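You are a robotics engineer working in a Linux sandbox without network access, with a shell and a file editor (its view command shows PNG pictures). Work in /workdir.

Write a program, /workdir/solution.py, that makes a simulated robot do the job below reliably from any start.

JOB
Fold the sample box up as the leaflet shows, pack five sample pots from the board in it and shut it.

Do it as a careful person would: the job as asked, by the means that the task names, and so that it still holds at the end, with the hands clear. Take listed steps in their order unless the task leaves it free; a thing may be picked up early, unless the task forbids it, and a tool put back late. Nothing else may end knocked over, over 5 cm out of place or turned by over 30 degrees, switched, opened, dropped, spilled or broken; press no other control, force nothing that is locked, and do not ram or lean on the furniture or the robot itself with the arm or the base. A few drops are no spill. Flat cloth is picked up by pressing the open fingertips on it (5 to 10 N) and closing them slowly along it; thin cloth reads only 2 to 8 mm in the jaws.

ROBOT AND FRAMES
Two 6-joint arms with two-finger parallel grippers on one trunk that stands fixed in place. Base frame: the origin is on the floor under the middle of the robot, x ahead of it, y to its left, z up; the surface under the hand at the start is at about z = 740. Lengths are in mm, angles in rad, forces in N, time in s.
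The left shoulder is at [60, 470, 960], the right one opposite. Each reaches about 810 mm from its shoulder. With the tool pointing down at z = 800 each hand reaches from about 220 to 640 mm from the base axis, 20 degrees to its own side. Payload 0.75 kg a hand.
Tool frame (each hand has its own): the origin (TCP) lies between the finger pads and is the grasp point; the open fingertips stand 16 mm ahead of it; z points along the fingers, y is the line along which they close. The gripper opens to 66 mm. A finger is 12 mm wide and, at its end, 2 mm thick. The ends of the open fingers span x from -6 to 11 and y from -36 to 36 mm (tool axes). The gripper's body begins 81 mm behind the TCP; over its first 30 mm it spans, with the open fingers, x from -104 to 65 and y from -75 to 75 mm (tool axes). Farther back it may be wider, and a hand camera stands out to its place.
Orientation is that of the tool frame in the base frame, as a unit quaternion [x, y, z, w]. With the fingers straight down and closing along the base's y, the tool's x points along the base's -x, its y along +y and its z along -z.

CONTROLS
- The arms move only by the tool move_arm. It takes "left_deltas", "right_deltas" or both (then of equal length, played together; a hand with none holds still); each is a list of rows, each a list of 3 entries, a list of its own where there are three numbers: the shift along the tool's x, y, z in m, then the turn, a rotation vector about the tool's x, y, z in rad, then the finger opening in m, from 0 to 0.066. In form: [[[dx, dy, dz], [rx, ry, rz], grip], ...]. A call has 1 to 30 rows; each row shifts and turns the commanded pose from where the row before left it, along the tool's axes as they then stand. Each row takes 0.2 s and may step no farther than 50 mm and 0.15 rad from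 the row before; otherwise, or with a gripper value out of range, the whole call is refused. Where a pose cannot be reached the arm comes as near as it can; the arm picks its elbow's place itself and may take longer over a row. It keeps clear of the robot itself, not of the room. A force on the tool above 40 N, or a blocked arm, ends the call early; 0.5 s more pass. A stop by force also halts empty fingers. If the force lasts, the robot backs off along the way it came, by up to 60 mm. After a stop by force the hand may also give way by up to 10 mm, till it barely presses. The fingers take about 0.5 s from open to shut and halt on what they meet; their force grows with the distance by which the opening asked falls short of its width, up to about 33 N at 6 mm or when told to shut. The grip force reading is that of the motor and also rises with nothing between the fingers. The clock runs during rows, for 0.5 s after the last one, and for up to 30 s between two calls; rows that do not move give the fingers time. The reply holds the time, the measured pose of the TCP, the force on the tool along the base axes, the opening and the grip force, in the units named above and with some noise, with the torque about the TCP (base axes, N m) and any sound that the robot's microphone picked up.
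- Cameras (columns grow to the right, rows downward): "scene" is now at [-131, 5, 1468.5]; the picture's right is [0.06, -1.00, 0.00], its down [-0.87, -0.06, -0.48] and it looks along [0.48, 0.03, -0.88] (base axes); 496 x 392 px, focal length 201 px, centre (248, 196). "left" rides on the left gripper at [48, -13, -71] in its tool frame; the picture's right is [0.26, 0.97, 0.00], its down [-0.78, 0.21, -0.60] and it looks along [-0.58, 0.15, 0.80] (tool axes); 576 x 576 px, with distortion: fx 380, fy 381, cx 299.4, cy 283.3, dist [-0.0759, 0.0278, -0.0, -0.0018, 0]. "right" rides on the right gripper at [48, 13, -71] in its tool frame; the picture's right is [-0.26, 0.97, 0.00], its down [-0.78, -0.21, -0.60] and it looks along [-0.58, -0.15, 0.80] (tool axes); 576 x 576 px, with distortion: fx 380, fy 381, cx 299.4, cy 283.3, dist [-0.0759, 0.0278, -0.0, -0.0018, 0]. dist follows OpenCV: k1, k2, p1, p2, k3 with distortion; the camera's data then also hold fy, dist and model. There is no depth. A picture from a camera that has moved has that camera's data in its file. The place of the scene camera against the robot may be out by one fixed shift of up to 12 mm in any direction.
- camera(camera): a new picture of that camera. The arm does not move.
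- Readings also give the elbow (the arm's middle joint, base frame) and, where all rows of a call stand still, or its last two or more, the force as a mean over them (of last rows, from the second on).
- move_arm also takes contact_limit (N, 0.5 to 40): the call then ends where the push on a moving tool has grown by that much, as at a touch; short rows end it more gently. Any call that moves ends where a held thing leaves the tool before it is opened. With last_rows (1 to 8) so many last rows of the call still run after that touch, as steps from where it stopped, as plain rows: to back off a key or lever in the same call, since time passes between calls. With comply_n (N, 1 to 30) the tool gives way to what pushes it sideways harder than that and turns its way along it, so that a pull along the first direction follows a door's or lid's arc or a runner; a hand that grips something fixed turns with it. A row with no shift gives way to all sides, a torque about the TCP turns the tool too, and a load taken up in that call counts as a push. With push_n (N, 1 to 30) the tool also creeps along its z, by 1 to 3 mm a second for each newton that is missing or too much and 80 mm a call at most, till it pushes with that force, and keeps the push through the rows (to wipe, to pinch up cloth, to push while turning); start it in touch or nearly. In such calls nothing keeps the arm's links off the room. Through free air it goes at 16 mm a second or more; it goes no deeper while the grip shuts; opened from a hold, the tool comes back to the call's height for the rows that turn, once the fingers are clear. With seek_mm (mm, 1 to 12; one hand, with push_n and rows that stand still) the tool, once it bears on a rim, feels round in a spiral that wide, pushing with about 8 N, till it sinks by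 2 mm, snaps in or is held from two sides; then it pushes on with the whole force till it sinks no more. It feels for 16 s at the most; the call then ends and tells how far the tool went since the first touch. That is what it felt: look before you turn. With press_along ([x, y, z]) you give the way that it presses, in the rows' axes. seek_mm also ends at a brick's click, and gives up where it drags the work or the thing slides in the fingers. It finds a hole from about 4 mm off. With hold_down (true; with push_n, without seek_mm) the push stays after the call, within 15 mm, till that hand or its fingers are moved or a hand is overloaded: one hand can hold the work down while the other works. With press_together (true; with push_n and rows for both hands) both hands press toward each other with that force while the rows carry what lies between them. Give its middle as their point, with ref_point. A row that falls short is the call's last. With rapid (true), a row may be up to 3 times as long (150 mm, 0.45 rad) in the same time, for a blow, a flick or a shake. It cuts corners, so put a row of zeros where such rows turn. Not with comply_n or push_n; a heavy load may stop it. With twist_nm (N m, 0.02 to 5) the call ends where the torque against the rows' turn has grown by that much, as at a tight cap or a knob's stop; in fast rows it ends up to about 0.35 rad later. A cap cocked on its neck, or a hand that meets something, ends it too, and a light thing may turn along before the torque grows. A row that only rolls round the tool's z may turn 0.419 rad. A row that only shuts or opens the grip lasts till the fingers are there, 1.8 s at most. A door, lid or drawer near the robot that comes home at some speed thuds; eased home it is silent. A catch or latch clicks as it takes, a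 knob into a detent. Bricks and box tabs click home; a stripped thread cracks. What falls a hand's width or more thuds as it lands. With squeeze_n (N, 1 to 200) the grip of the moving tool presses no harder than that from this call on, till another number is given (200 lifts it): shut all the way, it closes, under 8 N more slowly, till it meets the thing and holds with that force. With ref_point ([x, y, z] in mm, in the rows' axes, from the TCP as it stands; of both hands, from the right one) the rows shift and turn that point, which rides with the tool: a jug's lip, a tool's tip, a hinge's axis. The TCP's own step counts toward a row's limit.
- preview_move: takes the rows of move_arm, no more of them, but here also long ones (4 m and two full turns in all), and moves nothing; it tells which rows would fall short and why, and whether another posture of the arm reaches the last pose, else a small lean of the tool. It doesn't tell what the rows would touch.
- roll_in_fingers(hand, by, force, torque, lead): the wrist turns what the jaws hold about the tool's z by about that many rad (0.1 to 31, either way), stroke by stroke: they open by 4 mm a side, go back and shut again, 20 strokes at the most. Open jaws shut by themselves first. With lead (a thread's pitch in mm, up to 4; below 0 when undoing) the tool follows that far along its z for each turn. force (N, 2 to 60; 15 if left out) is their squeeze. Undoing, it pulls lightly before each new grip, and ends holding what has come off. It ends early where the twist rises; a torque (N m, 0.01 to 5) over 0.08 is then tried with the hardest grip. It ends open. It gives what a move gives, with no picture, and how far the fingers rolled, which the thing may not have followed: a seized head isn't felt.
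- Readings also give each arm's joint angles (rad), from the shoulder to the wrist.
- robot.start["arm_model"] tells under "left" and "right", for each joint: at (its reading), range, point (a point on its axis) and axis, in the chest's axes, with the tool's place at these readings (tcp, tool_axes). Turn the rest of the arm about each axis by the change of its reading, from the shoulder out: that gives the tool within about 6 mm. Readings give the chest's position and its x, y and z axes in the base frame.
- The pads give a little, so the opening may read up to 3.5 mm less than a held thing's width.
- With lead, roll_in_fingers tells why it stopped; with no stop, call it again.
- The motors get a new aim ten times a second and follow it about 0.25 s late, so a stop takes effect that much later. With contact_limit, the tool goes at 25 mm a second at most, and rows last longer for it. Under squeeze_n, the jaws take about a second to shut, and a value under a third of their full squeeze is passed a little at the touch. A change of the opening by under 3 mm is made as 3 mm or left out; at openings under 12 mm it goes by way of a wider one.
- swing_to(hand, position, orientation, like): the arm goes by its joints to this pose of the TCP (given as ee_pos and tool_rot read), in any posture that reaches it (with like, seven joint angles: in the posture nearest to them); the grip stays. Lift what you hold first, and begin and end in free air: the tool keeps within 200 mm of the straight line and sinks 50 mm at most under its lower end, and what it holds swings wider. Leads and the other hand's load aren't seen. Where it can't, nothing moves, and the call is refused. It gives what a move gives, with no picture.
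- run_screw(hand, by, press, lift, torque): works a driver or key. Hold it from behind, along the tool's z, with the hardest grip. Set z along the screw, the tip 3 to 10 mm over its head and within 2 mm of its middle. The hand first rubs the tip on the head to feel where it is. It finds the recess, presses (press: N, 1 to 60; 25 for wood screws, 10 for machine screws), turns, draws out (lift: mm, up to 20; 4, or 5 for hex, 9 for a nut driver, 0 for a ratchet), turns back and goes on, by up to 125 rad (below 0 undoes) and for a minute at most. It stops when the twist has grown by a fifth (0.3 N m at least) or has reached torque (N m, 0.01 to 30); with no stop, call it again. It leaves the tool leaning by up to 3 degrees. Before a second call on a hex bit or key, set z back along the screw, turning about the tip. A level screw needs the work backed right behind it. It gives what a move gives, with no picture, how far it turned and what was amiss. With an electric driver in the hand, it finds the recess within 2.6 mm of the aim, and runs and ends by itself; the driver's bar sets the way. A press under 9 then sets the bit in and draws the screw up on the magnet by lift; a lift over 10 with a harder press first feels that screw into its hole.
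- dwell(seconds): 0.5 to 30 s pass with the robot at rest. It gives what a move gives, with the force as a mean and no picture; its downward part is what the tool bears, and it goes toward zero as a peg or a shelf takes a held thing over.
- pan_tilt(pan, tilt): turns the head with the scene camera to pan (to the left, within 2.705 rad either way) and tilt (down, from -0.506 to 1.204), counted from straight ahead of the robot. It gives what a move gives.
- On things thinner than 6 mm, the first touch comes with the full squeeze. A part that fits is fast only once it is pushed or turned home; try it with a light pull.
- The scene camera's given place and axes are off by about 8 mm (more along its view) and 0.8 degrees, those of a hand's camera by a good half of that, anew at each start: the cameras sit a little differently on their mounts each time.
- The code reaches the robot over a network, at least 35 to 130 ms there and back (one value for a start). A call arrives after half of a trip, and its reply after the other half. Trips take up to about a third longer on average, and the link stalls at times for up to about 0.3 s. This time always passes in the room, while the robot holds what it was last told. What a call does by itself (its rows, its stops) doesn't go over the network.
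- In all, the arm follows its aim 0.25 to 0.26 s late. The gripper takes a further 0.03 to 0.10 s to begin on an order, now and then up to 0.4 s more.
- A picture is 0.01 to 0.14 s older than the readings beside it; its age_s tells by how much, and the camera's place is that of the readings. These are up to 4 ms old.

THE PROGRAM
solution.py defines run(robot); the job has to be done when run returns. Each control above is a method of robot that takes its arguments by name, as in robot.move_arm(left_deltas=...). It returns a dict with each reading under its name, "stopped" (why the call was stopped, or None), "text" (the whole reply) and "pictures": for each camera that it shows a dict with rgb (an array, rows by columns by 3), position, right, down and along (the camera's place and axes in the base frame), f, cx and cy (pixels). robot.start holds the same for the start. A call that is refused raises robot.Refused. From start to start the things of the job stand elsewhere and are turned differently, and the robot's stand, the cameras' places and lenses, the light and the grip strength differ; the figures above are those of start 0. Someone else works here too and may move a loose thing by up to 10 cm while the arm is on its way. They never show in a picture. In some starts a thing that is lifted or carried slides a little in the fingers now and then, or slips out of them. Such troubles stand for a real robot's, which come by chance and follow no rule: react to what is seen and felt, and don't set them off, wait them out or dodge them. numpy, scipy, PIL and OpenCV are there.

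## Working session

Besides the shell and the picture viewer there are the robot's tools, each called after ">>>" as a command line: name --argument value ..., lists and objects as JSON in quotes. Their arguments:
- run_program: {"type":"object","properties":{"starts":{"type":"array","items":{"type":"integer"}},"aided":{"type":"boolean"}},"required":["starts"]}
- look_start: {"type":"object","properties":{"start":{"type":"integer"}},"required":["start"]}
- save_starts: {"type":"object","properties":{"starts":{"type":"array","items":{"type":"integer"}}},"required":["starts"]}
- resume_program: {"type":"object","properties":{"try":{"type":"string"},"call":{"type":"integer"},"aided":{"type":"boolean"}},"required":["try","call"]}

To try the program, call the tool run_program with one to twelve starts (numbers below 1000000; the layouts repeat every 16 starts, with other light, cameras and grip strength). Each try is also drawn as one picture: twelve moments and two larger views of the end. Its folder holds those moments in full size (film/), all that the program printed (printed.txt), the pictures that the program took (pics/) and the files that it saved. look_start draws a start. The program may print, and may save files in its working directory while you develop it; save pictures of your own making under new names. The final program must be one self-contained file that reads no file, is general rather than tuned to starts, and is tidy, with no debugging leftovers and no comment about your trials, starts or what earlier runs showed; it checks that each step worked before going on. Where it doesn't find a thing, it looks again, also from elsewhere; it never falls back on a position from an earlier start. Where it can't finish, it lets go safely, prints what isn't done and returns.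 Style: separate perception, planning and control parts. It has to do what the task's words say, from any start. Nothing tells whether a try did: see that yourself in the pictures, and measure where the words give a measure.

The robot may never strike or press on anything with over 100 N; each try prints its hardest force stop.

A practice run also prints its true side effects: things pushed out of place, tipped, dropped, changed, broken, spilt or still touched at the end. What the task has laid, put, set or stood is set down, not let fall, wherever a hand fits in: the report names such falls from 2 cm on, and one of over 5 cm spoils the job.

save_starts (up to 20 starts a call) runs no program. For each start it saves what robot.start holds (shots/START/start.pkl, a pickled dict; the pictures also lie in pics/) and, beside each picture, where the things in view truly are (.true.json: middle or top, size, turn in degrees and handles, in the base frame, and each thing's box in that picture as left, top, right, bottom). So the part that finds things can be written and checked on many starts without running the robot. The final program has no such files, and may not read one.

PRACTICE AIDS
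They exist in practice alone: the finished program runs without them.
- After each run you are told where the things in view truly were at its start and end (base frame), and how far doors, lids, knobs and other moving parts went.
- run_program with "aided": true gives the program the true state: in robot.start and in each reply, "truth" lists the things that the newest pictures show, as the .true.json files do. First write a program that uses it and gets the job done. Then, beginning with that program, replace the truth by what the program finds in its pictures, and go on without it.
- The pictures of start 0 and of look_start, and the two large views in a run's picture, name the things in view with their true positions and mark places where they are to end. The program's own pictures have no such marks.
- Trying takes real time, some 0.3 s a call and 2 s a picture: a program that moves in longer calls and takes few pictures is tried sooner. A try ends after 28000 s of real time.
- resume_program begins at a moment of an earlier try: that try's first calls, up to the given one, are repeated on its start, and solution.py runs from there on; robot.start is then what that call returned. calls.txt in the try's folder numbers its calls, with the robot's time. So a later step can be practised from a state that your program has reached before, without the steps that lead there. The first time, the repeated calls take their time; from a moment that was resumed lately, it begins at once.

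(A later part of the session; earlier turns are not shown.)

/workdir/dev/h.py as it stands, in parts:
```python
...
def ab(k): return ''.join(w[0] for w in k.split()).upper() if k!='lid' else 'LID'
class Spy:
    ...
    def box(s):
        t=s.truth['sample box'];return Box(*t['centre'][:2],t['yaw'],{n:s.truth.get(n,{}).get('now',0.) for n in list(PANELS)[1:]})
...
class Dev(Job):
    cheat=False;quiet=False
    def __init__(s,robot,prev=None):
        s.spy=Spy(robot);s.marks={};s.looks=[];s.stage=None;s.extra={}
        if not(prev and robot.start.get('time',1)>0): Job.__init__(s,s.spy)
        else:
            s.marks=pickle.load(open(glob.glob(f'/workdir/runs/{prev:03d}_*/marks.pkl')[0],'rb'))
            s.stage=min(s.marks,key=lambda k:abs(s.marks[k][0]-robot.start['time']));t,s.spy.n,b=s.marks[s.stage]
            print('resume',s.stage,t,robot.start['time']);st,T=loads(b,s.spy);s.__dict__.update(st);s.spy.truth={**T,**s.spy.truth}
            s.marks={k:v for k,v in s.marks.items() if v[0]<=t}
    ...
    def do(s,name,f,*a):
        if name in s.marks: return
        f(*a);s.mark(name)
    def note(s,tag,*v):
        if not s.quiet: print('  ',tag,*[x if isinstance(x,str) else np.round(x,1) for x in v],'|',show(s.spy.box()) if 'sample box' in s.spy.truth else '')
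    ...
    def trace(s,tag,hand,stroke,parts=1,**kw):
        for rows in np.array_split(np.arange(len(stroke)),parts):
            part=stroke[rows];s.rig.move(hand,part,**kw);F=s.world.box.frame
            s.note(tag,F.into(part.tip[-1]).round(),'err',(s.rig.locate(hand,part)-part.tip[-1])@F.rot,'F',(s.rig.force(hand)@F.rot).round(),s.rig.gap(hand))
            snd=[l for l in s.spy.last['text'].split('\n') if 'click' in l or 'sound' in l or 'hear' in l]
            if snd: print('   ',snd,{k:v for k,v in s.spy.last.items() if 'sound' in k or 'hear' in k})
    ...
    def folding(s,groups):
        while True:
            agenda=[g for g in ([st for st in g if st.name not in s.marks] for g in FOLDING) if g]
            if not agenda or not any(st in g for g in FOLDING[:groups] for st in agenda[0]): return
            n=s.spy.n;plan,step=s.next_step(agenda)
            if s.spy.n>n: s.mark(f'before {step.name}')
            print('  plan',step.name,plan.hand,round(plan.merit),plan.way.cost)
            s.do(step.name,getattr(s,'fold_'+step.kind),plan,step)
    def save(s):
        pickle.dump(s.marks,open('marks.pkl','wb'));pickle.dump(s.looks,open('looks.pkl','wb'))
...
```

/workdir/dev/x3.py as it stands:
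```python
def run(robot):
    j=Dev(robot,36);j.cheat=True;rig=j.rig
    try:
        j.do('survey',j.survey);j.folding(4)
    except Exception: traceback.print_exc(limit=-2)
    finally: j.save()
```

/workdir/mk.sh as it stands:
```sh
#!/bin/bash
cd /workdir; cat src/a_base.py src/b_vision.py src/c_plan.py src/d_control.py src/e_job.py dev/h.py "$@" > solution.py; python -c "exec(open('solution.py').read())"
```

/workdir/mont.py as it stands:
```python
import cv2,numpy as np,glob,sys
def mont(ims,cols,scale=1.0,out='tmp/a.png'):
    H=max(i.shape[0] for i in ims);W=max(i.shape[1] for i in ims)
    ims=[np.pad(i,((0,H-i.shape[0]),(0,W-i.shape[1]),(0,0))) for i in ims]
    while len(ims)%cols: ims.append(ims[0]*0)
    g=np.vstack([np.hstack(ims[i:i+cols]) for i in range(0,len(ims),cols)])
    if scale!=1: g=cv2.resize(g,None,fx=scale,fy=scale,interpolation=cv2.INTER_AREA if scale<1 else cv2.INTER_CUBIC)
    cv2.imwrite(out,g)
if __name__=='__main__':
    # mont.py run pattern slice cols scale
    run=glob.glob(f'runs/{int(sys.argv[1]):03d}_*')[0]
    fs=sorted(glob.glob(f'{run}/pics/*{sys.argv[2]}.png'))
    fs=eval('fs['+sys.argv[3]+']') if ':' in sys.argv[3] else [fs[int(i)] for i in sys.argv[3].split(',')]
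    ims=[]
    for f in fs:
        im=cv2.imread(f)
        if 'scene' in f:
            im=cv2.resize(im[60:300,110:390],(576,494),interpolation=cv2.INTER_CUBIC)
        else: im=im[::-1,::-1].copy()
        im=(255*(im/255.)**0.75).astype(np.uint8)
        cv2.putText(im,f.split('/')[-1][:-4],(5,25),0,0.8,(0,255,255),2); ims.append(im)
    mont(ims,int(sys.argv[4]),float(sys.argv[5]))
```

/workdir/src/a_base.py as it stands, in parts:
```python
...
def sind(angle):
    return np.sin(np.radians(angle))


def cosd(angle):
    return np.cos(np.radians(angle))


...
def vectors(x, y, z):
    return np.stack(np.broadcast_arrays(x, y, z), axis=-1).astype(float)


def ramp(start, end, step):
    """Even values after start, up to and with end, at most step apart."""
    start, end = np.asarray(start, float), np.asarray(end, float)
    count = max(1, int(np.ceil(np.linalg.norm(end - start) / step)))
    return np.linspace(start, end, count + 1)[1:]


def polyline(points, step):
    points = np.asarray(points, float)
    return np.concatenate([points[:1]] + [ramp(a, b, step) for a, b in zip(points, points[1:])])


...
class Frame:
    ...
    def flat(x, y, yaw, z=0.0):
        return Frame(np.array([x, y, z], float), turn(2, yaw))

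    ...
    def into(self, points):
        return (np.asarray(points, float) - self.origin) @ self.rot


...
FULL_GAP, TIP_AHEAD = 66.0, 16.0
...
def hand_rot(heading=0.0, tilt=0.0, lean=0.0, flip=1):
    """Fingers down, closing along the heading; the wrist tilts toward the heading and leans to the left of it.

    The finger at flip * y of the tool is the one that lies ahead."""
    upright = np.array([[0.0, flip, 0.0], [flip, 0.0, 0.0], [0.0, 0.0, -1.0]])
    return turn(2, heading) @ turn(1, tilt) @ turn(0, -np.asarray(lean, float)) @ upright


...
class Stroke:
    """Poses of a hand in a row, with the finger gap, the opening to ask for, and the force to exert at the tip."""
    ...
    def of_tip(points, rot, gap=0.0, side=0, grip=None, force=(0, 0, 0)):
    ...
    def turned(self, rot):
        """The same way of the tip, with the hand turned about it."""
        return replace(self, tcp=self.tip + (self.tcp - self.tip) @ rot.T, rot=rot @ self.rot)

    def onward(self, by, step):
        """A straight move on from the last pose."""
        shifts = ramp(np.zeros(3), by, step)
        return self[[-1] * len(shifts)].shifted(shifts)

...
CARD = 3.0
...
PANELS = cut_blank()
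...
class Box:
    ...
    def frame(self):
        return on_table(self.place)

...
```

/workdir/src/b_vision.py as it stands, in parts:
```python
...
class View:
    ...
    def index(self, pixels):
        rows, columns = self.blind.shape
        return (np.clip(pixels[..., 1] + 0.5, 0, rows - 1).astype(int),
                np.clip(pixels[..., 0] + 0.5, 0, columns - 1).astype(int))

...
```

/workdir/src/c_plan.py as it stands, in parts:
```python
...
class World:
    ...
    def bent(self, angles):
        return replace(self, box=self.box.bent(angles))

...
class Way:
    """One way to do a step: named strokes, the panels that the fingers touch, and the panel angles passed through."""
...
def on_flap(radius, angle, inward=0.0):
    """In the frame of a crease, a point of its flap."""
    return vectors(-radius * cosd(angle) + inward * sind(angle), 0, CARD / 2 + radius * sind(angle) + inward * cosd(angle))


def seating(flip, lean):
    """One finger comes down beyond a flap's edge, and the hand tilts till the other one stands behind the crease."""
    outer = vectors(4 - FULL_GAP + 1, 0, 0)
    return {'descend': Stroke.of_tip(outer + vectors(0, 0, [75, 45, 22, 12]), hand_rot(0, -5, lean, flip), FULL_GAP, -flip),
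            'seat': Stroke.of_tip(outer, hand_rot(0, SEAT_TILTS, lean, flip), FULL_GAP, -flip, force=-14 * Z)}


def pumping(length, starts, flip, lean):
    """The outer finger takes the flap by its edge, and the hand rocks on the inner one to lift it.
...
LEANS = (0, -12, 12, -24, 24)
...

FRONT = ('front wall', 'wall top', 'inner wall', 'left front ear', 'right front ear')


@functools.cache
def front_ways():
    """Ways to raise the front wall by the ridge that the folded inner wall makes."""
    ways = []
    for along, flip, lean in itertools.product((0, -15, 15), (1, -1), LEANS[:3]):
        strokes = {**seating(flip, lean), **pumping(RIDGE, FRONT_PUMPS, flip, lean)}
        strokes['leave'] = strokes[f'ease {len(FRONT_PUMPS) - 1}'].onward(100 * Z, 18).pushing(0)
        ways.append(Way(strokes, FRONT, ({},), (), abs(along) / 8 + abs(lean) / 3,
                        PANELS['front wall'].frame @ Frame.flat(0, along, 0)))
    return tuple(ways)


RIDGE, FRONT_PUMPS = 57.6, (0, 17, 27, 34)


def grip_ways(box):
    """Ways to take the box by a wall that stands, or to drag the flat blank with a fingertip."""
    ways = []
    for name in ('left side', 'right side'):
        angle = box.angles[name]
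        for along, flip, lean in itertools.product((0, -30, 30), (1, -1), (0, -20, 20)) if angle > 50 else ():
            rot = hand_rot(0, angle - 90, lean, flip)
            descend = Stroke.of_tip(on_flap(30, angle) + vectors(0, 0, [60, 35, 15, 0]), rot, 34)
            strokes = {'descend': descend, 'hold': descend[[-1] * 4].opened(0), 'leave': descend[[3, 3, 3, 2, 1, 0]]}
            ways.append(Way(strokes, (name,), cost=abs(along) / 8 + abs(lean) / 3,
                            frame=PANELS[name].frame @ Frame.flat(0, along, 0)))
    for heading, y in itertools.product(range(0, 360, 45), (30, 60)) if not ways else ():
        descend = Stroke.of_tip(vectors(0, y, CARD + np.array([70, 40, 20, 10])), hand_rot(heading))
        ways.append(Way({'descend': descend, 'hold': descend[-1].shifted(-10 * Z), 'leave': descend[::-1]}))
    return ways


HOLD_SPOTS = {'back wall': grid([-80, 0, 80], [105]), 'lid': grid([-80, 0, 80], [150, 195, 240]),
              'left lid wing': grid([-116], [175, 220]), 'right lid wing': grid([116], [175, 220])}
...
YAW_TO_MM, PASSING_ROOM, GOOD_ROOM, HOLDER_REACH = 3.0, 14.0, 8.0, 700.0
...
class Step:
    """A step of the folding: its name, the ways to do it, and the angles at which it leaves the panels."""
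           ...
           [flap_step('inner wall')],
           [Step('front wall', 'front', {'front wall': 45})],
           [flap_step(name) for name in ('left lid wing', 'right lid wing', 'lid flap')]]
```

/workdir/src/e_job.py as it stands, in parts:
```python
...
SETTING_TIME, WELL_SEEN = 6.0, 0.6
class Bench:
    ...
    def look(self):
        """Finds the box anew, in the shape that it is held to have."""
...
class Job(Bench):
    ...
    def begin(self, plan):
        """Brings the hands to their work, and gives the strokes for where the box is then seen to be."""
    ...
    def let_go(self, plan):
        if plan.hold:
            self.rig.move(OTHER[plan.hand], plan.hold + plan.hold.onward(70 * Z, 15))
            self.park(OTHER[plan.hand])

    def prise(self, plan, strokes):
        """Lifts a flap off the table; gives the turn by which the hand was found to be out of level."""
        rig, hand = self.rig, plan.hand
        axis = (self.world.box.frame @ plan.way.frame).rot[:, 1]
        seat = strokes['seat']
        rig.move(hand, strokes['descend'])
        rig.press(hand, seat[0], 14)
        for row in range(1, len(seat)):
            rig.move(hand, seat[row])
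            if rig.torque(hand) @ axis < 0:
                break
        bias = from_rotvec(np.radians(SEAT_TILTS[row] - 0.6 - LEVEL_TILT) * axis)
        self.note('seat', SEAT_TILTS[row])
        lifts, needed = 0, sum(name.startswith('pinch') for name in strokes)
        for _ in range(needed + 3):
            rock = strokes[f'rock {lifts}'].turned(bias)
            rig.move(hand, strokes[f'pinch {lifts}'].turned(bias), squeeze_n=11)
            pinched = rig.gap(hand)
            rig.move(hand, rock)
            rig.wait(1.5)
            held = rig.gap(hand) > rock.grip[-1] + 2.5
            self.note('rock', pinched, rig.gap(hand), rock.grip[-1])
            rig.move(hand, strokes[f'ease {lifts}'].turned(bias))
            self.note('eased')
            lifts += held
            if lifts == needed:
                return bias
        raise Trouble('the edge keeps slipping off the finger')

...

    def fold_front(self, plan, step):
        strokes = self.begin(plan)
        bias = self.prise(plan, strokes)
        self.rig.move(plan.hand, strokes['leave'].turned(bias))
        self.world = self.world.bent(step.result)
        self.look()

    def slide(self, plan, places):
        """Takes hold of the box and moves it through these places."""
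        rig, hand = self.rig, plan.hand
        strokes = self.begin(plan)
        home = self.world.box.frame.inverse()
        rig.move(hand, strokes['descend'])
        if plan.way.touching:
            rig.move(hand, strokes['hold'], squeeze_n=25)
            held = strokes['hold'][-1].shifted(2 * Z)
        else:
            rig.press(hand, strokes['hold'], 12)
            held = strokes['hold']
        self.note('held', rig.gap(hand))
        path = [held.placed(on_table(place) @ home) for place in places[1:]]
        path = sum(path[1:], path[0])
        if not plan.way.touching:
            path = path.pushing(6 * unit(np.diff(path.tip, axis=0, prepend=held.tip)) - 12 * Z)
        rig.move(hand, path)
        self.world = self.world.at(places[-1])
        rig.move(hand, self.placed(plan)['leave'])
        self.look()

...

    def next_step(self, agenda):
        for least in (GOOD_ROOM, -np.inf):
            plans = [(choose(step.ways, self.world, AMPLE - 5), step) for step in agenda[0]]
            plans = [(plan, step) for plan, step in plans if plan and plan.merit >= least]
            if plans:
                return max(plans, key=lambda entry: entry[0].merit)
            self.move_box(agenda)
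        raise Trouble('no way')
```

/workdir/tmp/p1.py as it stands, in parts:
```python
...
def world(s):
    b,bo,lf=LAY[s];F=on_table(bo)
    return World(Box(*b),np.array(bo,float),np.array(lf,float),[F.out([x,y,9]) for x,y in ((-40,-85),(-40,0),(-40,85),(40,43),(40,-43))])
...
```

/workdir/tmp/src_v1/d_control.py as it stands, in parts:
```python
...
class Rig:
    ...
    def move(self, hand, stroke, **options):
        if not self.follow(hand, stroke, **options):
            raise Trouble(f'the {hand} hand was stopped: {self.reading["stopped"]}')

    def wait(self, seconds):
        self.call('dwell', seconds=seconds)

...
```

```bash
cd /workdir && python - <<'E'
p='src/c_plan.py';s=open(p).read()
a=s.index("FRONT = ('front wall'");b=s.index("def grip_ways(box):")
new='''FRONT = ('front wall', 'wall top', 'inner wall', 'left front ear', 'right front ear')
ROLLED = dict.fromkeys(FRONT + ('left side', 'right side'), 90.0)
RIDGE, DOUBLE_WALL = 57.6, 9.7


def rolling(flip, lean):
    """The outer finger stands the front wall up, the inner one takes the inner wall down, and both squeeze it home."""
    angles = np.r_[14, 20, ramp(20, 90, 6)]
    tilts = np.interp(angles, [20, 90], [0, -33])
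    slant = np.radians(np.maximum(90 + tilts, angles))
    outer = on_flap(RIDGE, angles, -CARD / 2) + np.interp(angles, [14, 30], [9, 12])[:, None] * vectors(np.cos(slant), 0, -np.sin(slant))
    stand = Stroke.of_tip(outer, hand_rot(0, tilts, lean, flip), FULL_GAP, -flip)
    gaps, tilts, heights = polyline([(FULL_GAP, -33, 47), (41, -33, 47), (37, 0, 47), (31, 0, 40), (23, 0, 32), (16, 0, 26)], 4).T
    roll = Stroke.of_tip(vectors(-CARD / 2, 0, heights), hand_rot(0, tilts, lean, flip), gaps, -flip)
    squeeze = Stroke.of_tip(vectors(-CARD / 2, 0, 24), hand_rot(0, 0, lean, flip), DOUBLE_WALL, -flip, np.zeros(5))
    opened = squeeze[[-1] * 3].opened(34)
    return {'stand': stand, 'roll': roll, 'squeeze': squeeze, 'leave': opened + opened.onward(70 * Z, 20)}


@functools.cache
def front_ways():
    """Ways to lift the front wall by the ridge that the folded inner wall makes, and to roll it over the ears."""
    ways = []
    for along, flip, lean in itertools.product((0, -15, 15), (1, -1), LEANS[:3]):
        strokes = {**seating(flip, lean), **pumping(RIDGE, (0, 17), flip, lean), **rolling(flip, lean)}
        ways.append(Way(strokes, FRONT, ({}, {'front wall': 50}, ROLLED), tuple(HOLD_SPOTS), abs(along) / 8 + abs(lean) / 3,
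                        PANELS['front wall'].frame @ Frame.flat(0, along, 0)))
    return tuple(ways)


'''
s=s[:a]+new+s[b:]
s=s.replace("[Step('front wall', 'front', {'front wall': 45})]","[Step('front wall', 'front', ROLLED)]")
open(p,'w').write(s)
p='src/e_job.py';s=open(p).read()
a=s.index("    def fold_front(");b=s.index("    def slide(")
s=s[:a]+'''    def fold_front(self, plan, step):
        rig, hand = self.rig, plan.hand
        strokes = self.begin(plan)
        bias = self.prise(plan, strokes)
        self.trace('stand', hand, strokes['stand'].turned(bias), 3)
        self.trace('roll', hand, strokes['roll'].turned(bias), 5, squeeze_n=200)
        self.trace('squeeze', hand, strokes['squeeze'].turned(bias))
        rig.wait(2)
        self.note('waited')
        rig.move(hand, strokes['leave'].turned(bias))
        self.let_go(plan)
        self.world = self.world.bent(step.result)
        self.look()

'''+s[b:]
open(p,'w').write(s)
E
sed -i 's/Dev(robot,36)/Dev(robot,38)/' dev/x3.py; ./mk.sh dev/x3.py; cat tmp/p1.py tmp/p3.py
```

```text
import sys,time,pickle,glob,os;sys.path.insert(0,'.')
exec(open('src/a_base.py').read()+open('src/b_vision.py').read()+open('src/c_plan.py').read())
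np.set_printoptions(precision=1,suppress=True,linewidth=220)
LAY={0:((409,206,-19),(406,-205,165),(708,427,-76)),1:((315,136,-98),(330,-199,145),(676,545,-96)),2:((295,114,-119),(416,-249,178),(566,495,-96)),3:((341,211,-88),(363,-107,33),(662,630,-77)),4:((350,170,-4),(315,-234,143),(640,505,-81)),5:((301,221,27),(315,-125,27),(699,527,-90)),6:((370,232,-65),(452,-57,191),(797,637,-88)),7:((404,277,-96),(434,-72,242),(731,660,-104)),8:((294,197,-63),(433,-136,-59),(639,567,-77)),9:((344,172,-68),(388,-141,200),(719,583,-94)),10:((326,103,-29),(395,-186,-57),(667,433,-78)),11:((327,128,-80),(329,-161,64),(562,531,-85)),12:((336,204,-102),(472,-112,147),(714,558,-84)),13:((304,292,-96),(328,-103,153),(552,618,-98)),14:((338,290,-123),(374,-125,-82),(632,615,-95)),15:((381,261,-51),(479,-145,147),(760,600,-85))}
def world(s):
    b,bo,lf=LAY[s];F=on_table(bo)
    return World(Box(*b),np.array(bo,float),np.array(lf,float),[F.out([x,y,9]) for x,y in ((-40,-85),(-40,0),(-40,85),(40,43),(40,-43))])
if __name__=='__main__':
  t=time.time();flap_ways('left side');print(time.time()-t)
  for s in LAY:
    w=world(s);t=time.time();o=[]
    for n in ('left side','right side'):
        p=choose(flap_ways(n),w);o.append(p and (p.hand,round(p.merit),p.way.cost))
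    print(s,o,round(time.time()-t,2))
exec(open('tmp/p1.py').read().split("if __name__")[0])
def simulate(s,verbose=True):
    w=world(s);todo=[list(g) for g in FOLDING];out=[];t0=time.time();moved=False
    while todo:
        plans=[(choose(st.ways,w,AMPLE-5),st) for st in todo[0]]
        ok=[(p,st) for p,st in plans if p and (p.merit>=GOOD_ROOM or moved)]
        if ok:
            p,st=max(ok,key=lambda e:e[0].merit);w=w.bent(st.result);todo[0].remove(st);moved=False
            out.append(f"{''.join(x[0] for x in st.name.split()).upper()}{p.hand[0]}{p.merit:.0f}")
            if not todo[0]: todo.pop(0)
            continue
        if moved: out.append('STUCK');break
        path=plan_station(w,todo);moved=True
        if path is None: out.append('NOSTATION '+todo[0][0].name);break
        legs=''
        while len(path)>1:
            p,part=plan_slide(w,path)
            if not p: legs+='X';break
            legs+=p.hand[0];w=w.at(part[-1]);path=path[len(part)-1:]
        out.append(f"->({w.box.x:.0f},{w.box.y:.0f},{wrap(w.box.yaw):.0f}){legs}")
    print(s,' '.join(out),f'{time.time()-t0:.0f}s',flush=True)
if __name__=='__main__':
    for s in eval(sys.argv[1]): simulate(s)
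```

>>> resume_program --try "038_start7" --call 202 --aided true

```text
start 7: the program ran to its end; ended at 598 s after 48 calls; force stops 0; side effects: none; picture: runs/039_start7/film.png
truly, at the start (base frame, mm): sample box middle [404.0, 277.0, 741.0], turned -96.0 degrees; sample pot middle [378.0, 3.0, 761.0], turned -148.0 degrees; sample box inside top [405.0, 277.0, 743.0], turned -96.0 degrees; sample pot middle [453.0, -127.0, 761.0], turned -97.0 degrees; sample pot middle [453.0, -37.0, 761.0], turned -114.0 degrees; sample pot middle [528.0, -77.0, 761.0], turned -80.0 degrees; sample pot middle [378.0, -87.0, 761.0], turned -131.0 degrees; sample box front wall middle [305.0, 288.0, 741.0], turned to -0.0 degrees (shut 90.0, open 0.0); sample box wall top middle [278.0, 291.0, 741.0], turned to -0.0 degrees (shut 90.0, open 0.0); sample box right side middle [389.0, 151.0, 741.0], turned to 0.0 degrees (shut 90.0, open 0.0); sample box inner wall middle [251.0, 294.0, 741.0], turned to -0.0 degrees (shut 90.0, open 0.0); sample box right front ear middle [290.0, 163.0, 741.0], turned to -0.0 degrees (shut 90.0, open 0.0); sample box back wall middle [502.0, 266.0, 741.0], turned to -0.0 degrees (shut 90.0, open 0.0); sample box left side middle [418.0, 402.0, 741.0], turned to 0.0 degrees (shut 90.0, open 0.0); sample box left front ear middle [318.0, 413.0, 741.0], turned to -0.0 degrees (shut 90.0, open 0.0); sample box right back ear middle [487.0, 140.0, 741.0], turned to 0.0 degrees (shut 90.0, open 0.0)
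truly, at the end (base frame, mm): sample box middle [480.0, 325.0, 741.0], turned -167.0 degrees; sample pot middle [378.0, 3.0, 761.0], turned -148.0 degrees; sample box inside top [480.0, 323.0, 743.0], turned -167.0 degrees; sample pot middle [453.0, -127.0, 761.0], turned -97.0 degrees; sample pot middle [453.0, -37.0, 761.0], turned -114.0 degrees; sample pot middle [528.0, -77.0, 761.0], turned -80.0 degrees; sample pot middle [378.0, -87.0, 761.0], turned -131.0 degrees; sample box inner wall middle [455.0, 435.0, 792.0], turned to 79.1 degrees (shut 90.0, open 0.0); sample box wall top middle [454.0, 441.0, 768.0], turned to 3.1 degrees (shut 90.0, open 0.0); sample box left front ear middle [545.0, 423.0, 774.0], turned to 68.5 degrees (shut 90.0, open 0.0); sample box right front ear middle [379.0, 386.0, 774.0], turned to 67.2 degrees (shut 90.0, open 0.0); sample box front wall middle [459.0, 418.0, 754.0], turned to 29.7 degrees (shut 90.0, open 0.0); sample box left side middle [588.0, 349.0, 765.0], turned to 69.1 degrees (shut 90.0, open 0.0); sample box right side middle [372.0, 300.0, 765.0], turned to 69.1 degrees (shut 90.0, open 0.0); sample box left back ear middle [581.0, 266.0, 774.0], turned to 70.6 degrees (shut 90.0, open 0.0); sample box right back ear middle [414.0, 229.0, 774.0], turned to 72.4 degrees (shut 90.0, open 0.0)
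truly, parts that move: sample box front wall turns from 90 (shut) to 0 (open) degrees: -0 at the start, -1.1 to 57.9 on the way, 29.7 at the end; sample box wall top turns from 90 (shut) to 0 (open) degrees: -0 at the start, -0 to 15.6 on the way, 3.1 at the end; sample box right side turns from 90 (shut) to 0 (open) degrees: 0 at the start, 0 to 74.2 on the way, 69.1 at the end; sample box inner wall turns from 90 (shut) to 0 (open) degrees: -0 at the start, -0 to 155 on the way, 79.1 at the end; sample box right front ear turns from 90 (shut) to 0 (open) degrees: -0 at the start, -0 to 76.9 on the way, 67.2 at the end; sample box back wall turns from 90 (shut) to 0 (open) degrees: -0 at the start, -0.5 to 0.1 on the way, -0.2 at the end; sample box left side turns from 90 (shut) to 0 (open) degrees: 0 at the start, 0 to 86.9 on the way, 69.1 at the end; sample box left front ear turns from 90 (shut) to 0 (open) degrees: -0 at the start, -0 to 117.9 on the way, 68.5 at the end
resume inner wall 500.0 500.0
   station [ 467.3  352.8 -166. ] | 411,453,154 RS:69 RFE:67 RBE:73 WT:5 IW:92 LS:70 LFE:69 LBE:71
   fit 205 l 0 0.75 [-3.9  3.7  0.5] LFE:-4
   held 1.9 | 411,453,154 
   fit 212 l 54 0.92 [-2.9  5.9  0.3] IW:+3
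== before front wall call 212 t 524 470,349,-166 
  plan front wall left 6 0.0
   fit 215 l 0 0.56 [-4.5  6.2 -0.3] IW:+6 LS:+3
   seat -2.0 | 471,351,-166 
   rock 65.3 53.4 48.7 | 472,351,-166 RFE:74 FW:37 WT:7 IW:98 LFE:74
   eased | 472,351,-166 RFE:68 FW:14 WT:4 IW:92 LFE:69
   rock 51.2 50.6 45.6 | 472,351,-166 RFE:77 FW:56 IW:90 LFE:76
   eased | 472,351,-166 RFE:68 FW:26 LFE:69
   stand [  -0. -119.   23.] err [ 0.5 -1.2 -0.3] F [-5.  1. -3.] 65.9 | 472,351,-166 FW:29
   stand [ -0. -94.  43.] err [-2.  -6.7  0. ] F [-4. -3. -2.] 65.9 | 474,351,-167 RFE:74 FW:54 IW:88 LFE:73
   stand [  0. -76.  47.] err [-0.6 -2.5 -0.8] F [-0. -0.  0.] 65.9 | 474,349,-167 RFE:68 FW:37 LID:6 LFE:69
   roll [ -0. -75.  47.] err [ 1.2  0.9 -0.6] F [-0. -0.  0.] 47.7 | 475,348,-167 FW:34
   roll [ -0. -75.  47.] err [ 0.7 -2.8 -0.9] F [ 1. -1. -4.] 40.6 | 475,348,-167 FW:36
   roll [ -0. -75.  47.] err [-1.1 -6.7 -0.2] F [ 4. -4.  2.] 38.4 | 475,348,-167 RFE:70 FW:49
   roll [ -0. -75.  37.] err [-2.4 -5.5  0.5] F [-1. -3.  3.] 33.3 | 475,349,-167 RFE:74 FW:56 IW:86 LID:4 LFE:74
   roll [ -0. -75.  26.] err [-2.  -2.7  0.6] F [-3. -1.  2.] 33.0 | 475,350,-167 RFE:76 FW:58 IW:88 LID:2 LFE:76
   squeeze [ -0. -75.  24.] err [-2.1 -0.6  0.4] F [-2. -0.  2.] 33.0 | 475,350,-167 
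   waited | 475,350,-167 
   fit 250 l 54 0.91 [-3.4  5.8  0.3] 
== front wall call 250 t 598 480,325,-167 RFE:67 FW:30 IW:79 LID:-0 LFE:68
```

```bash
cd /workdir && ls runs/039_start7/film runs/039_start7/pics; sed -n 20,50p runs/039_start7/calls.txt | tr '\n' ';'; cat mm.py
```

```text
runs/039_start7/film:
00_294s.png
01_312s.png
02_333s.png
03_374s.png
04_395s.png
05_416s.png
06_438s.png
07_463s.png
08_492s.png
09_547s.png
10_576s.png
11_598s.png

runs/039_start7/pics:
242_left.json
242_left.png
245_left.json
245_left.png
253_left.json
253_left.png
256_left.json
256_left.png
293_left.json
293_left.png
20 61.1 s move_arm;21 67.7 s move_arm;22 69.0 s move_arm;23 70.1 s dwell;24 70.2 s camera;25 76.1 s move_arm;26 77.1 s dwell;27 77.2 s camera;28 82.1 s move_arm;29 83.1 s dwell;30 83.2 s camera;31 86.2 s move_arm;32 87.2 s dwell;33 87.2 s camera;34 96.0 s move_arm;35 98.8 s move_arm;36 107.7 s move_arm;37 108.8 s dwell;38 108.8 s camera;39 110.3 s move_arm;40 112.1 s move_arm;41 112.8 s move_arm;42 113.6 s move_arm;43 114.3 s move_arm;44 115.1 s move_arm;45 115.8 s move_arm;46 116.6 s move_arm;47 118.5 s move_arm;48 120.4 s move_arm;49 122.5 s dwell;50 124.3 s move_arm;import cv2,numpy as np,glob,sys
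from mont import mont
# mm.py folder slice cols scale : all pictures of a run, in order
run=glob.glob(f'runs/{sys.argv[1]}*')[0]
fs=sorted(glob.glob(f'{run}/pics/*.png'))
fs=eval('fs['+sys.argv[2]+']') if ':' in sys.argv[2] else [fs[int(i)] for i in sys.argv[2].split(',')]
ims=[]
for f in fs:
    im=cv2.imread(f)
    if 'scene' not in f: im=im[::-1,::-1].copy()
    im=(255*(im/255.)**0.8).astype(np.uint8)
    cv2.putText(im,f.split('/')[-1][:-4],(5,25),0,0.8,(0,255,255),2); ims.append(im)
mont(ims,int(sys.argv[3]),float(sys.argv[4]))
```

View /workdir/runs/039_start7/film.png

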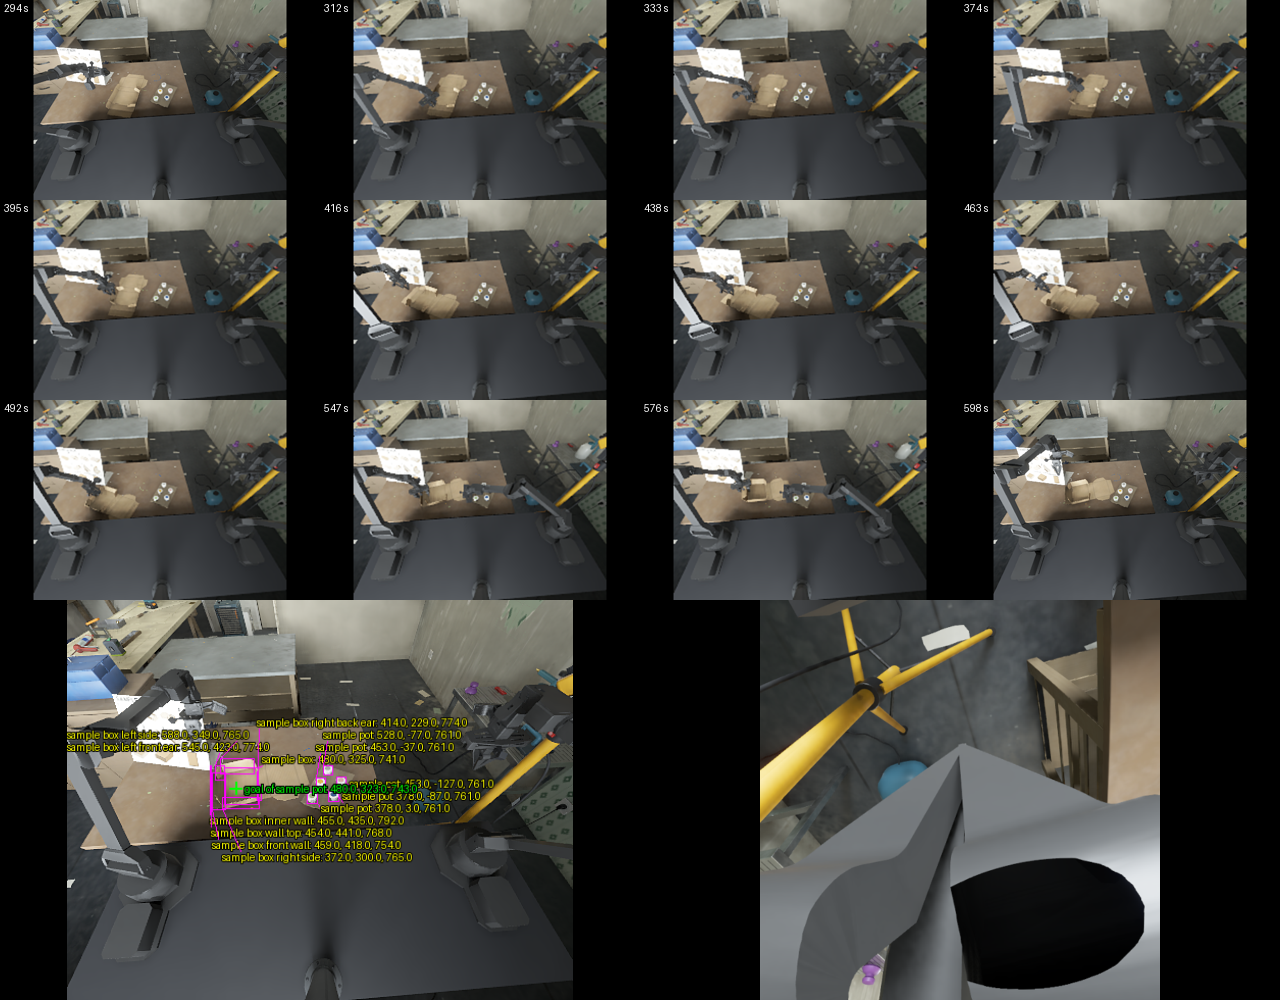

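```bash
cd /workdir && python - <<'E'
p='dev/h.py';s=open(p).read()
s=s.replace("            snd=[l for l","            if s.film: s.spy.camera(camera=hand);print('      ',' '.join(f'{ab(k)} {s.spy.box().frame.into(s.spy.truth[k][\"centre\"]).round()}' for k in s.film))\n            snd=[l for l")
s=s.replace("cheat=False;quiet=False","cheat=False;quiet=False;film=()")
open(p,'w').write(s)
E
cat > dev/x3.py <<'E'
def run(robot):
    j=Dev(robot,39);j.cheat=True;rig=j.rig;j.film=('sample box','front wall','inner wall')
    try:
        j.do('survey',j.survey);j.folding(4)
    except Exception: traceback.print_exc(limit=-2)
    finally: j.save()
E
sed -i "s/strokes\['stand'\].turned(bias), 3)/strokes['stand'].turned(bias), 7)/" src/e_job.py; ./mk.sh dev/x3.py
```

```text
(no output)
```

>>> resume_program --try "039_start7" --call 212 --aided true

```text
start 7: the program ran to its end; ended at 624 s after 46 calls; force stops 0; side effects: sample box is still touched; sample box lid is still touched; picture: runs/040_start7/film.png
truly, at the start (base frame, mm): sample box middle [404.0, 277.0, 741.0], turned -96.0 degrees; sample pot middle [378.0, 3.0, 761.0], turned -148.0 degrees; sample box inside top [405.0, 277.0, 743.0], turned -96.0 degrees; sample pot middle [453.0, -127.0, 761.0], turned -97.0 degrees; sample pot middle [453.0, -37.0, 761.0], turned -114.0 degrees; sample pot middle [528.0, -77.0, 761.0], turned -80.0 degrees; sample pot middle [378.0, -87.0, 761.0], turned -131.0 degrees; sample box front wall middle [305.0, 288.0, 741.0], turned to -0.0 degrees (shut 90.0, open 0.0); sample box wall top middle [278.0, 291.0, 741.0], turned to -0.0 degrees (shut 90.0, open 0.0); sample box right side middle [389.0, 151.0, 741.0], turned to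 0.0 degrees (shut 90.0, open 0.0); sample box inner wall middle [251.0, 294.0, 741.0], turned to -0.0 degrees (shut 90.0, open 0.0); sample box right front ear middle [290.0, 163.0, 741.0], turned to -0.0 degrees (shut 90.0, open 0.0); sample box back wall middle [502.0, 266.0, 741.0], turned to -0.0 degrees (shut 90.0, open 0.0); sample box left side middle [418.0, 402.0, 741.0], turned to 0.0 degrees (shut 90.0, open 0.0); sample box left front ear middle [318.0, 413.0, 741.0], turned to -0.0 degrees (shut 90.0, open 0.0); sample box right back ear middle [487.0, 140.0, 741.0], turned to 0.0 degrees (shut 90.0, open 0.0)
truly, at the end (base frame, mm): sample box middle [395.0, 383.0, 742.0], turned 155.0 degrees; sample box inside top [395.0, 381.0, 743.0], turned 155.0 degrees; sample pot middle [528.0, -77.0, 761.0], turned -80.0 degrees; sample pot middle [378.0, -87.0, 761.0], turned -131.0 degrees; sample box front wall middle [435.0, 467.0, 757.0], turned to 38.3 degrees (shut 90.0, open 0.0); sample box wall top middle [445.0, 487.0, 774.0], turned to 3.6 degrees (shut 90.0, open 0.0); sample box inner wall middle [441.0, 479.0, 798.0], turned to 76.5 degrees (shut 90.0, open 0.0); sample box left lid wing middle [416.0, 157.0, 742.0], turned to 0.2 degrees (shut 90.0, open 0.0); sample box lid flap middle [274.0, 129.0, 741.0], turned to 0.1 degrees (shut 90.0, open 0.0); sample box left front ear middle [507.0, 420.0, 774.0], turned to 68.8 degrees (shut 90.0, open 0.0); sample box lid middle [313.0, 209.0, 741.0], turned to 0.0 degrees (shut 90.0, open 0.0); sample box right front ear middle [353.0, 494.0, 775.0], turned to 67.4 degrees (shut 90.0, open 0.0); sample box left side middle [495.0, 336.0, 765.0], turned to 68.8 degrees (shut 90.0, open 0.0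); sample box right side middle [295.0, 431.0, 764.0], turned to 67.2 degrees (shut 90.0, open 0.0); sample box back wall middle [353.0, 294.0, 742.0], turned to -0.0 degrees (shut 90.0, open 0.0); sample box left back ear middle [439.0, 274.0, 774.0], turned to 70.8 degrees (shut 90.0, open 0.0)
truly, parts that move: sample box front wall turns from 90 (shut) to 0 (open) degrees: -0 at the start, -0 to 73.6 on the way, 38.3 at the end; sample box wall top turns from 90 (shut) to 0 (open) degrees: -0 at the start, -0 to 6.6 on the way, 3.6 at the end; sample box right side turns from 90 (shut) to 0 (open) degrees: 0 at the start, 0 to 68.7 on the way, 67.2 at the end; sample box inner wall turns from 90 (shut) to 0 (open) degrees: -0 at the start, -0 to 94 on the way, 76.5 at the end; sample box right front ear turns from 90 (shut) to 0 (open) degrees: -0 at the start, -0 to 83.8 on the way, 67.4 at the end; sample box back wall turns from 90 (shut) to 0 (open) degrees: -0 at the start, -0.5 to 0.3 on the way, -0 at the end; sample box left side turns from 90 (shut) to 0 (open) degrees: 0 at the start, 0 to 70.2 on the way, 68.8 at the end; sample box left front ear turns from 90 (shut) to 0 (open) degrees: -0 at the start, -0 to 83 on the way, 68.8 at the end
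resume before front wall 524.5 524.6
   station [ 392.1  384.9 -205.7] | 470,349,-166 RS:69 RFE:67 RBE:73 WT:5 IW:92 LS:69 LFE:69 LBE:71
   fit 215 l 0 0.85 [-4.   6.7  0.6] LBE:-3
   held 1.9 | 469,348,-166 
   fit 222 l 54 0.91 [-3.7  5.4  0.7] 
== before front wall call 222 t 547 395,380,154 
  plan front wall left 8 0.0
   fit 225 l 0 0.68 [-4.5  5.3 -0.7] 
   seat -1.5 | 395,382,154 
   rock 64.6 53.8 48.7 | 395,383,154 RFE:71 FW:41 WT:7 IW:94 LFE:72
   eased | 395,383,154 RFE:68 FW:19 WT:4 IW:92 LFE:69
   rock 49.9 47.7 45.6 | 395,383,154 RFE:80 FW:64 IW:86 LFE:80
   eased | 395,383,154 RFE:68 FW:32 LFE:69
   rock 49.6 45.8 45.6 | 395,383,154 RFE:84 FW:70 IW:81 LFE:83
   eased | 395,383,154 RFE:68 FW:36 LFE:69
   rock 48.0 43.8 45.6 | 395,383,155 RFE:82 FW:73 IW:75 LFE:83
   eased | 395,383,155 RFE:68 FW:38 LFE:69
   rock 49.9 45.8 45.6 | 395,383,155 RFE:81 FW:70 LFE:81
   eased | 395,383,155 RFE:67 FW:38 LFE:69
Traceback (most recent call last):
  File "solution.py", line 1766, in fold_front
    bias = self.prise(plan, strokes)
  File "solution.py", line 1725, in prise
    raise Trouble('the edge keeps slipping off the finger')
<run_path>.Trouble: the edge keeps slipping off the finger
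```

```bash
cd /workdir && python - <<'E'
p='dev/h.py';s=open(p).read()
s=s.replace("n=s.spy.n;plan,step=s.next_step(agenda)","n=s.spy.n;plan,step=s.next_step(agenda,any(f'before {st.name}' in s.marks for st in agenda[0]))")
open(p,'w').write(s)
p='src/e_job.py';s=open(p).read()
s=s.replace("    def next_step(self, agenda):\n        for least in (GOOD_ROOM, -np.inf):","    def next_step(self, agenda, moved=False):\n        for least in (GOOD_ROOM, -np.inf)[moved:]:")
s=s.replace("            lifts += held\n","            lifts += held or (lifts and plan.hold is not None)\n")
open(p,'w').write(s)
E
sed -i 's/Dev(robot,39)/Dev(robot,40)/' dev/x3.py; ./mk.sh dev/x3.py
```

```text
(no output)
```

>>> resume_program --try "040_start7" --call 222 --aided true

```text
start 7: the program ran to its end; ended at 629 s after 57 calls; force stops 0; side effects: none; picture: runs/041_start7/film.png
truly, at the start (base frame, mm): sample box middle [404.0, 277.0, 741.0], turned -96.0 degrees; sample pot middle [378.0, 3.0, 761.0], turned -148.0 degrees; sample box inside top [405.0, 277.0, 743.0], turned -96.0 degrees; sample pot middle [453.0, -127.0, 761.0], turned -97.0 degrees; sample pot middle [453.0, -37.0, 761.0], turned -114.0 degrees; sample pot middle [528.0, -77.0, 761.0], turned -80.0 degrees; sample pot middle [378.0, -87.0, 761.0], turned -131.0 degrees; sample box front wall middle [305.0, 288.0, 741.0], turned to -0.0 degrees (shut 90.0, open 0.0); sample box wall top middle [278.0, 291.0, 741.0], turned to -0.0 degrees (shut 90.0, open 0.0); sample box right side middle [389.0, 151.0, 741.0], turned to 0.0 degrees (shut 90.0, open 0.0); sample box inner wall middle [251.0, 294.0, 741.0], turned to -0.0 degrees (shut 90.0, open 0.0); sample box right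 front ear middle [290.0, 163.0, 741.0], turned to -0.0 degrees (shut 90.0, open 0.0); sample box back wall middle [502.0, 266.0, 741.0], turned to -0.0 degrees (shut 90.0, open 0.0); sample box left side middle [418.0, 402.0, 741.0], turned to 0.0 degrees (shut 90.0, open 0.0); sample box left front ear middle [318.0, 413.0, 741.0], turned to -0.0 degrees (shut 90.0, open 0.0); sample box right back ear middle [487.0, 140.0, 741.0], turned to 0.0 degrees (shut 90.0, open 0.0)
truly, at the end (base frame, mm): sample box middle [382.0, 351.0, 741.0], turned 154.0 degrees; sample pot middle [378.0, 3.0, 761.0], turned -148.0 degrees; sample box inside top [381.0, 349.0, 743.0], turned 154.0 degrees; sample pot middle [453.0, -127.0, 761.0], turned -97.0 degrees; sample pot middle [453.0, -37.0, 761.0], turned -114.0 degrees; sample pot middle [528.0, -77.0, 761.0], turned -80.0 degrees; sample pot middle [378.0, -87.0, 761.0], turned -131.0 degrees; sample box right back ear middle [270.0, 317.0, 774.0], turned to 72.4 degrees (shut 90.0, open 0.0); sample box left back ear middle [425.0, 241.0, 774.0], turned to 70.6 degrees (shut 90.0, open 0.0); sample box right side middle [282.0, 399.0, 764.0], turned to 68.1 degrees (shut 90.0, open 0.0); sample box back wall middle [339.0, 262.0, 742.0], turned to 0.2 degrees (shut 90.0, open 0.0); sample box inner wall middle [429.0, 448.0, 795.0], turned to 78.7 degrees (shut 90.0, open 0.0); sample box right front ear middle [341.0, 462.0, 774.0], turned to 67.2 degrees (shut 90.0, open 0.0); sample box left side middle [481.0, 302.0, 764.0], turned to 68.5 degrees (shut 90.0, open 0.0); sample box lid middle [298.0, 178.0, 742.0], turned to -0.3 degrees (shut 90.0, open 0.0); sample box left front ear middle [494.0, 386.0, 774.0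], turned to 68.6 degrees (shut 90.0, open 0.0)
truly, parts that move: sample box front wall turns from 90 (shut) to 0 (open) degrees: -0 at the start, -0.2 to 66.2 on the way, 35.1 at the end; sample box wall top turns from 90 (shut) to 0 (open) degrees: -0 at the start, -0 to 6.7 on the way, 3.4 at the end; sample box right side turns from 90 (shut) to 0 (open) degrees: 0 at the start, 0 to 68.7 on the way, 68.1 at the end; sample box inner wall turns from 90 (shut) to 0 (open) degrees: -0 at the start, -0 to 94.8 on the way, 78.7 at the end; sample box right front ear turns from 90 (shut) to 0 (open) degrees: -0 at the start, -0 to 79.6 on the way, 67.2 at the end; sample box back wall turns from 90 (shut) to 0 (open) degrees: -0 at the start, -0.2 to 0.3 on the way, 0.2 at the end; sample box left side turns from 90 (shut) to 0 (open) degrees: 0 at the start, 0 to 69.4 on the way, 68.5 at the end; sample box left front ear turns from 90 (shut) to 0 (open) degrees: -0 at the start, -0 to 79.6 on the way, 68.6 at the end
 3.8 -0.3] 
   seat -2.0 | 396,383,154 RS:69 RFE:67 RBE:73 WT:3 IW:92 LS:69 LFE:69 LBE:71
   rock 62.7 53.8 48.7 | 396,383,154 RFE:72 FW:40 WT:7 IW:95 LFE:72
   eased | 396,383,154 RFE:68 FW:17 WT:4 IW:92 LFE:69
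   rock 53.4 48.3 45.6 | 396,383,154 RFE:80 FW:61 IW:88 LFE:80
   eased | 396,383,154 RFE:68 FW:31 LFE:69
   stand [  -0. -129.   10.] err [-3.  -0.8  0.6] F [-3. -2. -3.] 65.9 | 396,383,154 
       SB [0. 0. 2.] FW [  1. -95.  14.] IW [   1. -107.   51.]
   stand [   0. -123.   19.] err [-0.6  0.2 -1. ] F [ 1. -0. -4.] 65.9 | 396,383,154 
       SB [0. 0. 3.] FW [  1. -95.  17.] IW [   1. -107.   54.]
   stand [  -0. -115.   28.] err [-0.4 -1.7  0.1] F [-1. -1. -3.] 65.9 | 396,383,154 FW:38
       SB [0. 0. 5.] FW [  1. -93.  24.] IW [   1. -100.   62.]
   stand [  -0. -105.   36.] err [-0.3 -3.7  0.3] F [ 0. -1. -2.] 65.9 | 396,383,154 FW:46
       SB [0. 0. 6.] FW [  0. -90.  28.] IW [  1. -91.  67.]
   stand [  0. -94.  43.] err [-0.1 -3.4  2.1] F [3. 1. 1.] 65.9 | 395,382,154 RFE:70 FW:50 LID:3 LFE:70
       SB [ 0.  0. 13.] FW [  0. -88.  42.] IW [  1. -84.  81.]
   stand [  0. -85.  46.] err [ 0.2 -2.1 -0.4] F [3. 1. 0.] 65.9 | 395,382,154 RFE:68 FW:45 LID:5
       SB [ 0.  0. 20.] FW [  0. -87.  53.] IW [  1. -83.  92.]
   stand [  0. -76.  47.] err [ 1.2 -3.4 -1.2] F [3. 2. 0.] 65.9 | 395,381,154 FW:38 LID:7
       SB [ 0.  0. 25.] FW [  1. -87.  62.] IW [  1. -86. 101.]
   roll [  0. -76.  47.] err [ 0.7  0.9 -1.1] F [ 4.  2. -0.] 47.7 | 394,380,154 FW:35
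       SB [ 0.  0. 28.] FW [  0. -88.  66.] IW [  1. -89. 105.]
   roll [  0. -76.  47.] err [ 0.2 -2.9 -0.8] F [-5. -4. -2.] 41.0 | 394,380,154 FW:39
       SB [ 0.  0. 29.] FW [  0. -85.  69.] IW [  1. -83. 108.]
   roll [  0. -76.  47.] err [ 0.2 -6.3 -0.5] F [-4. -4. -2.] 38.1 | 394,380,154 RFE:71 FW:51
       SB [ 0.  0. 30.] FW [  0. -80.  75.] IW [ -0. -68. 112.]
   roll [  0. -76.  37.] err [ 0.2 -3.4 -0.2] F [-3. -3.  4.] 33.9 | 395,381,154 RFE:77 FW:61 IW:86 LID:4 LFE:77
       SB [ 0.  0. 23.] FW [  1. -77.  65.] IW [  1. -62. 102.]
   roll [  0. -76.  26.] err [-0.9  0.7  0. ] F [4. 2. 4.] 33.6 | 396,382,154 RFE:79 FW:65 IW:84 LID:-0 LFE:79
       SB [ 0.  0. 15.] FW [ -0. -79.  53.] IW [ -1. -63.  90.]
   squeeze [  0. -76.  24.] err [-1.8  3.  -0.3] F [4. 3. 4.] 33.6 | 397,382,154 
       SB [ 0.  0. 14.] FW [ -0. -79.  50.] IW [ -0. -64.  88.]
   waited | 397,382,154 
   fit 279 l 54 0.76 [-2.1  3.2  0.6] 
== front wall call 279 t 629 382,351,154 RFE:67 FW:35 IW:79 LFE:69
```

```bash
cd /workdir && python - <<'E'
p='src/c_plan.py';s=open(p).read()
a=s.index("    angles = np.r_[14, 20, ramp(20, 90, 6)]");b=s.index("    gaps, tilts, heights = polyline(")
s=s[:a]+'''    angles = np.r_[14, 22, ramp(22, 90, 6)]
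    tilts = np.interp(angles, [20, 60], [2, 20])
    ridge = on_flap(RIDGE, angles, -CARD / 2)
    outer = ridge - np.interp(angles, [14, 90], [8, 14])[:, None] * vectors(sind(tilts), 0, cosd(tilts))
    stand = Stroke.of_tip(outer, hand_rot(0, tilts, lean, flip), FULL_GAP, -flip, force=np.outer(angles / 90, 5 * X))
    tilts = ramp(20, -33, 5)
    rear = Stroke.of_tip(vectors(-CARD / 2 - 14 * sind(np.maximum(tilts, 0)), 0, 45), hand_rot(0, tilts, lean, flip), FULL_GAP, -flip,
                         force=4 * X)
'''+s[b:]
s=s.replace("[(FULL_GAP, -33, 47), (41, -33, 47), (37, 0, 47), (31, 0, 40), (23, 0, 32), (16, 0, 26)]","[(FULL_GAP, -33, 45), (43, -33, 45), (37, 0, 45), (31, 0, 40), (23, 0, 32), (16, 0, 26)]")
s=s.replace("return {'stand': stand, 'roll'","return {'stand': stand, 'rear': rear, 'roll'")
open(p,'w').write(s)
p='src/e_job.py';s=open(p).read()
s=s.replace("strokes['stand'].turned(bias), 7)\n","strokes['stand'].turned(bias), 3)\n        rig.wait(SETTING_TIME)\n        self.trace('rear', hand, strokes['rear'].turned(bias), 3)\n")
open(p,'w').write(s)
E
./mk.sh dev/x3.py
```

```text
(no output)
```

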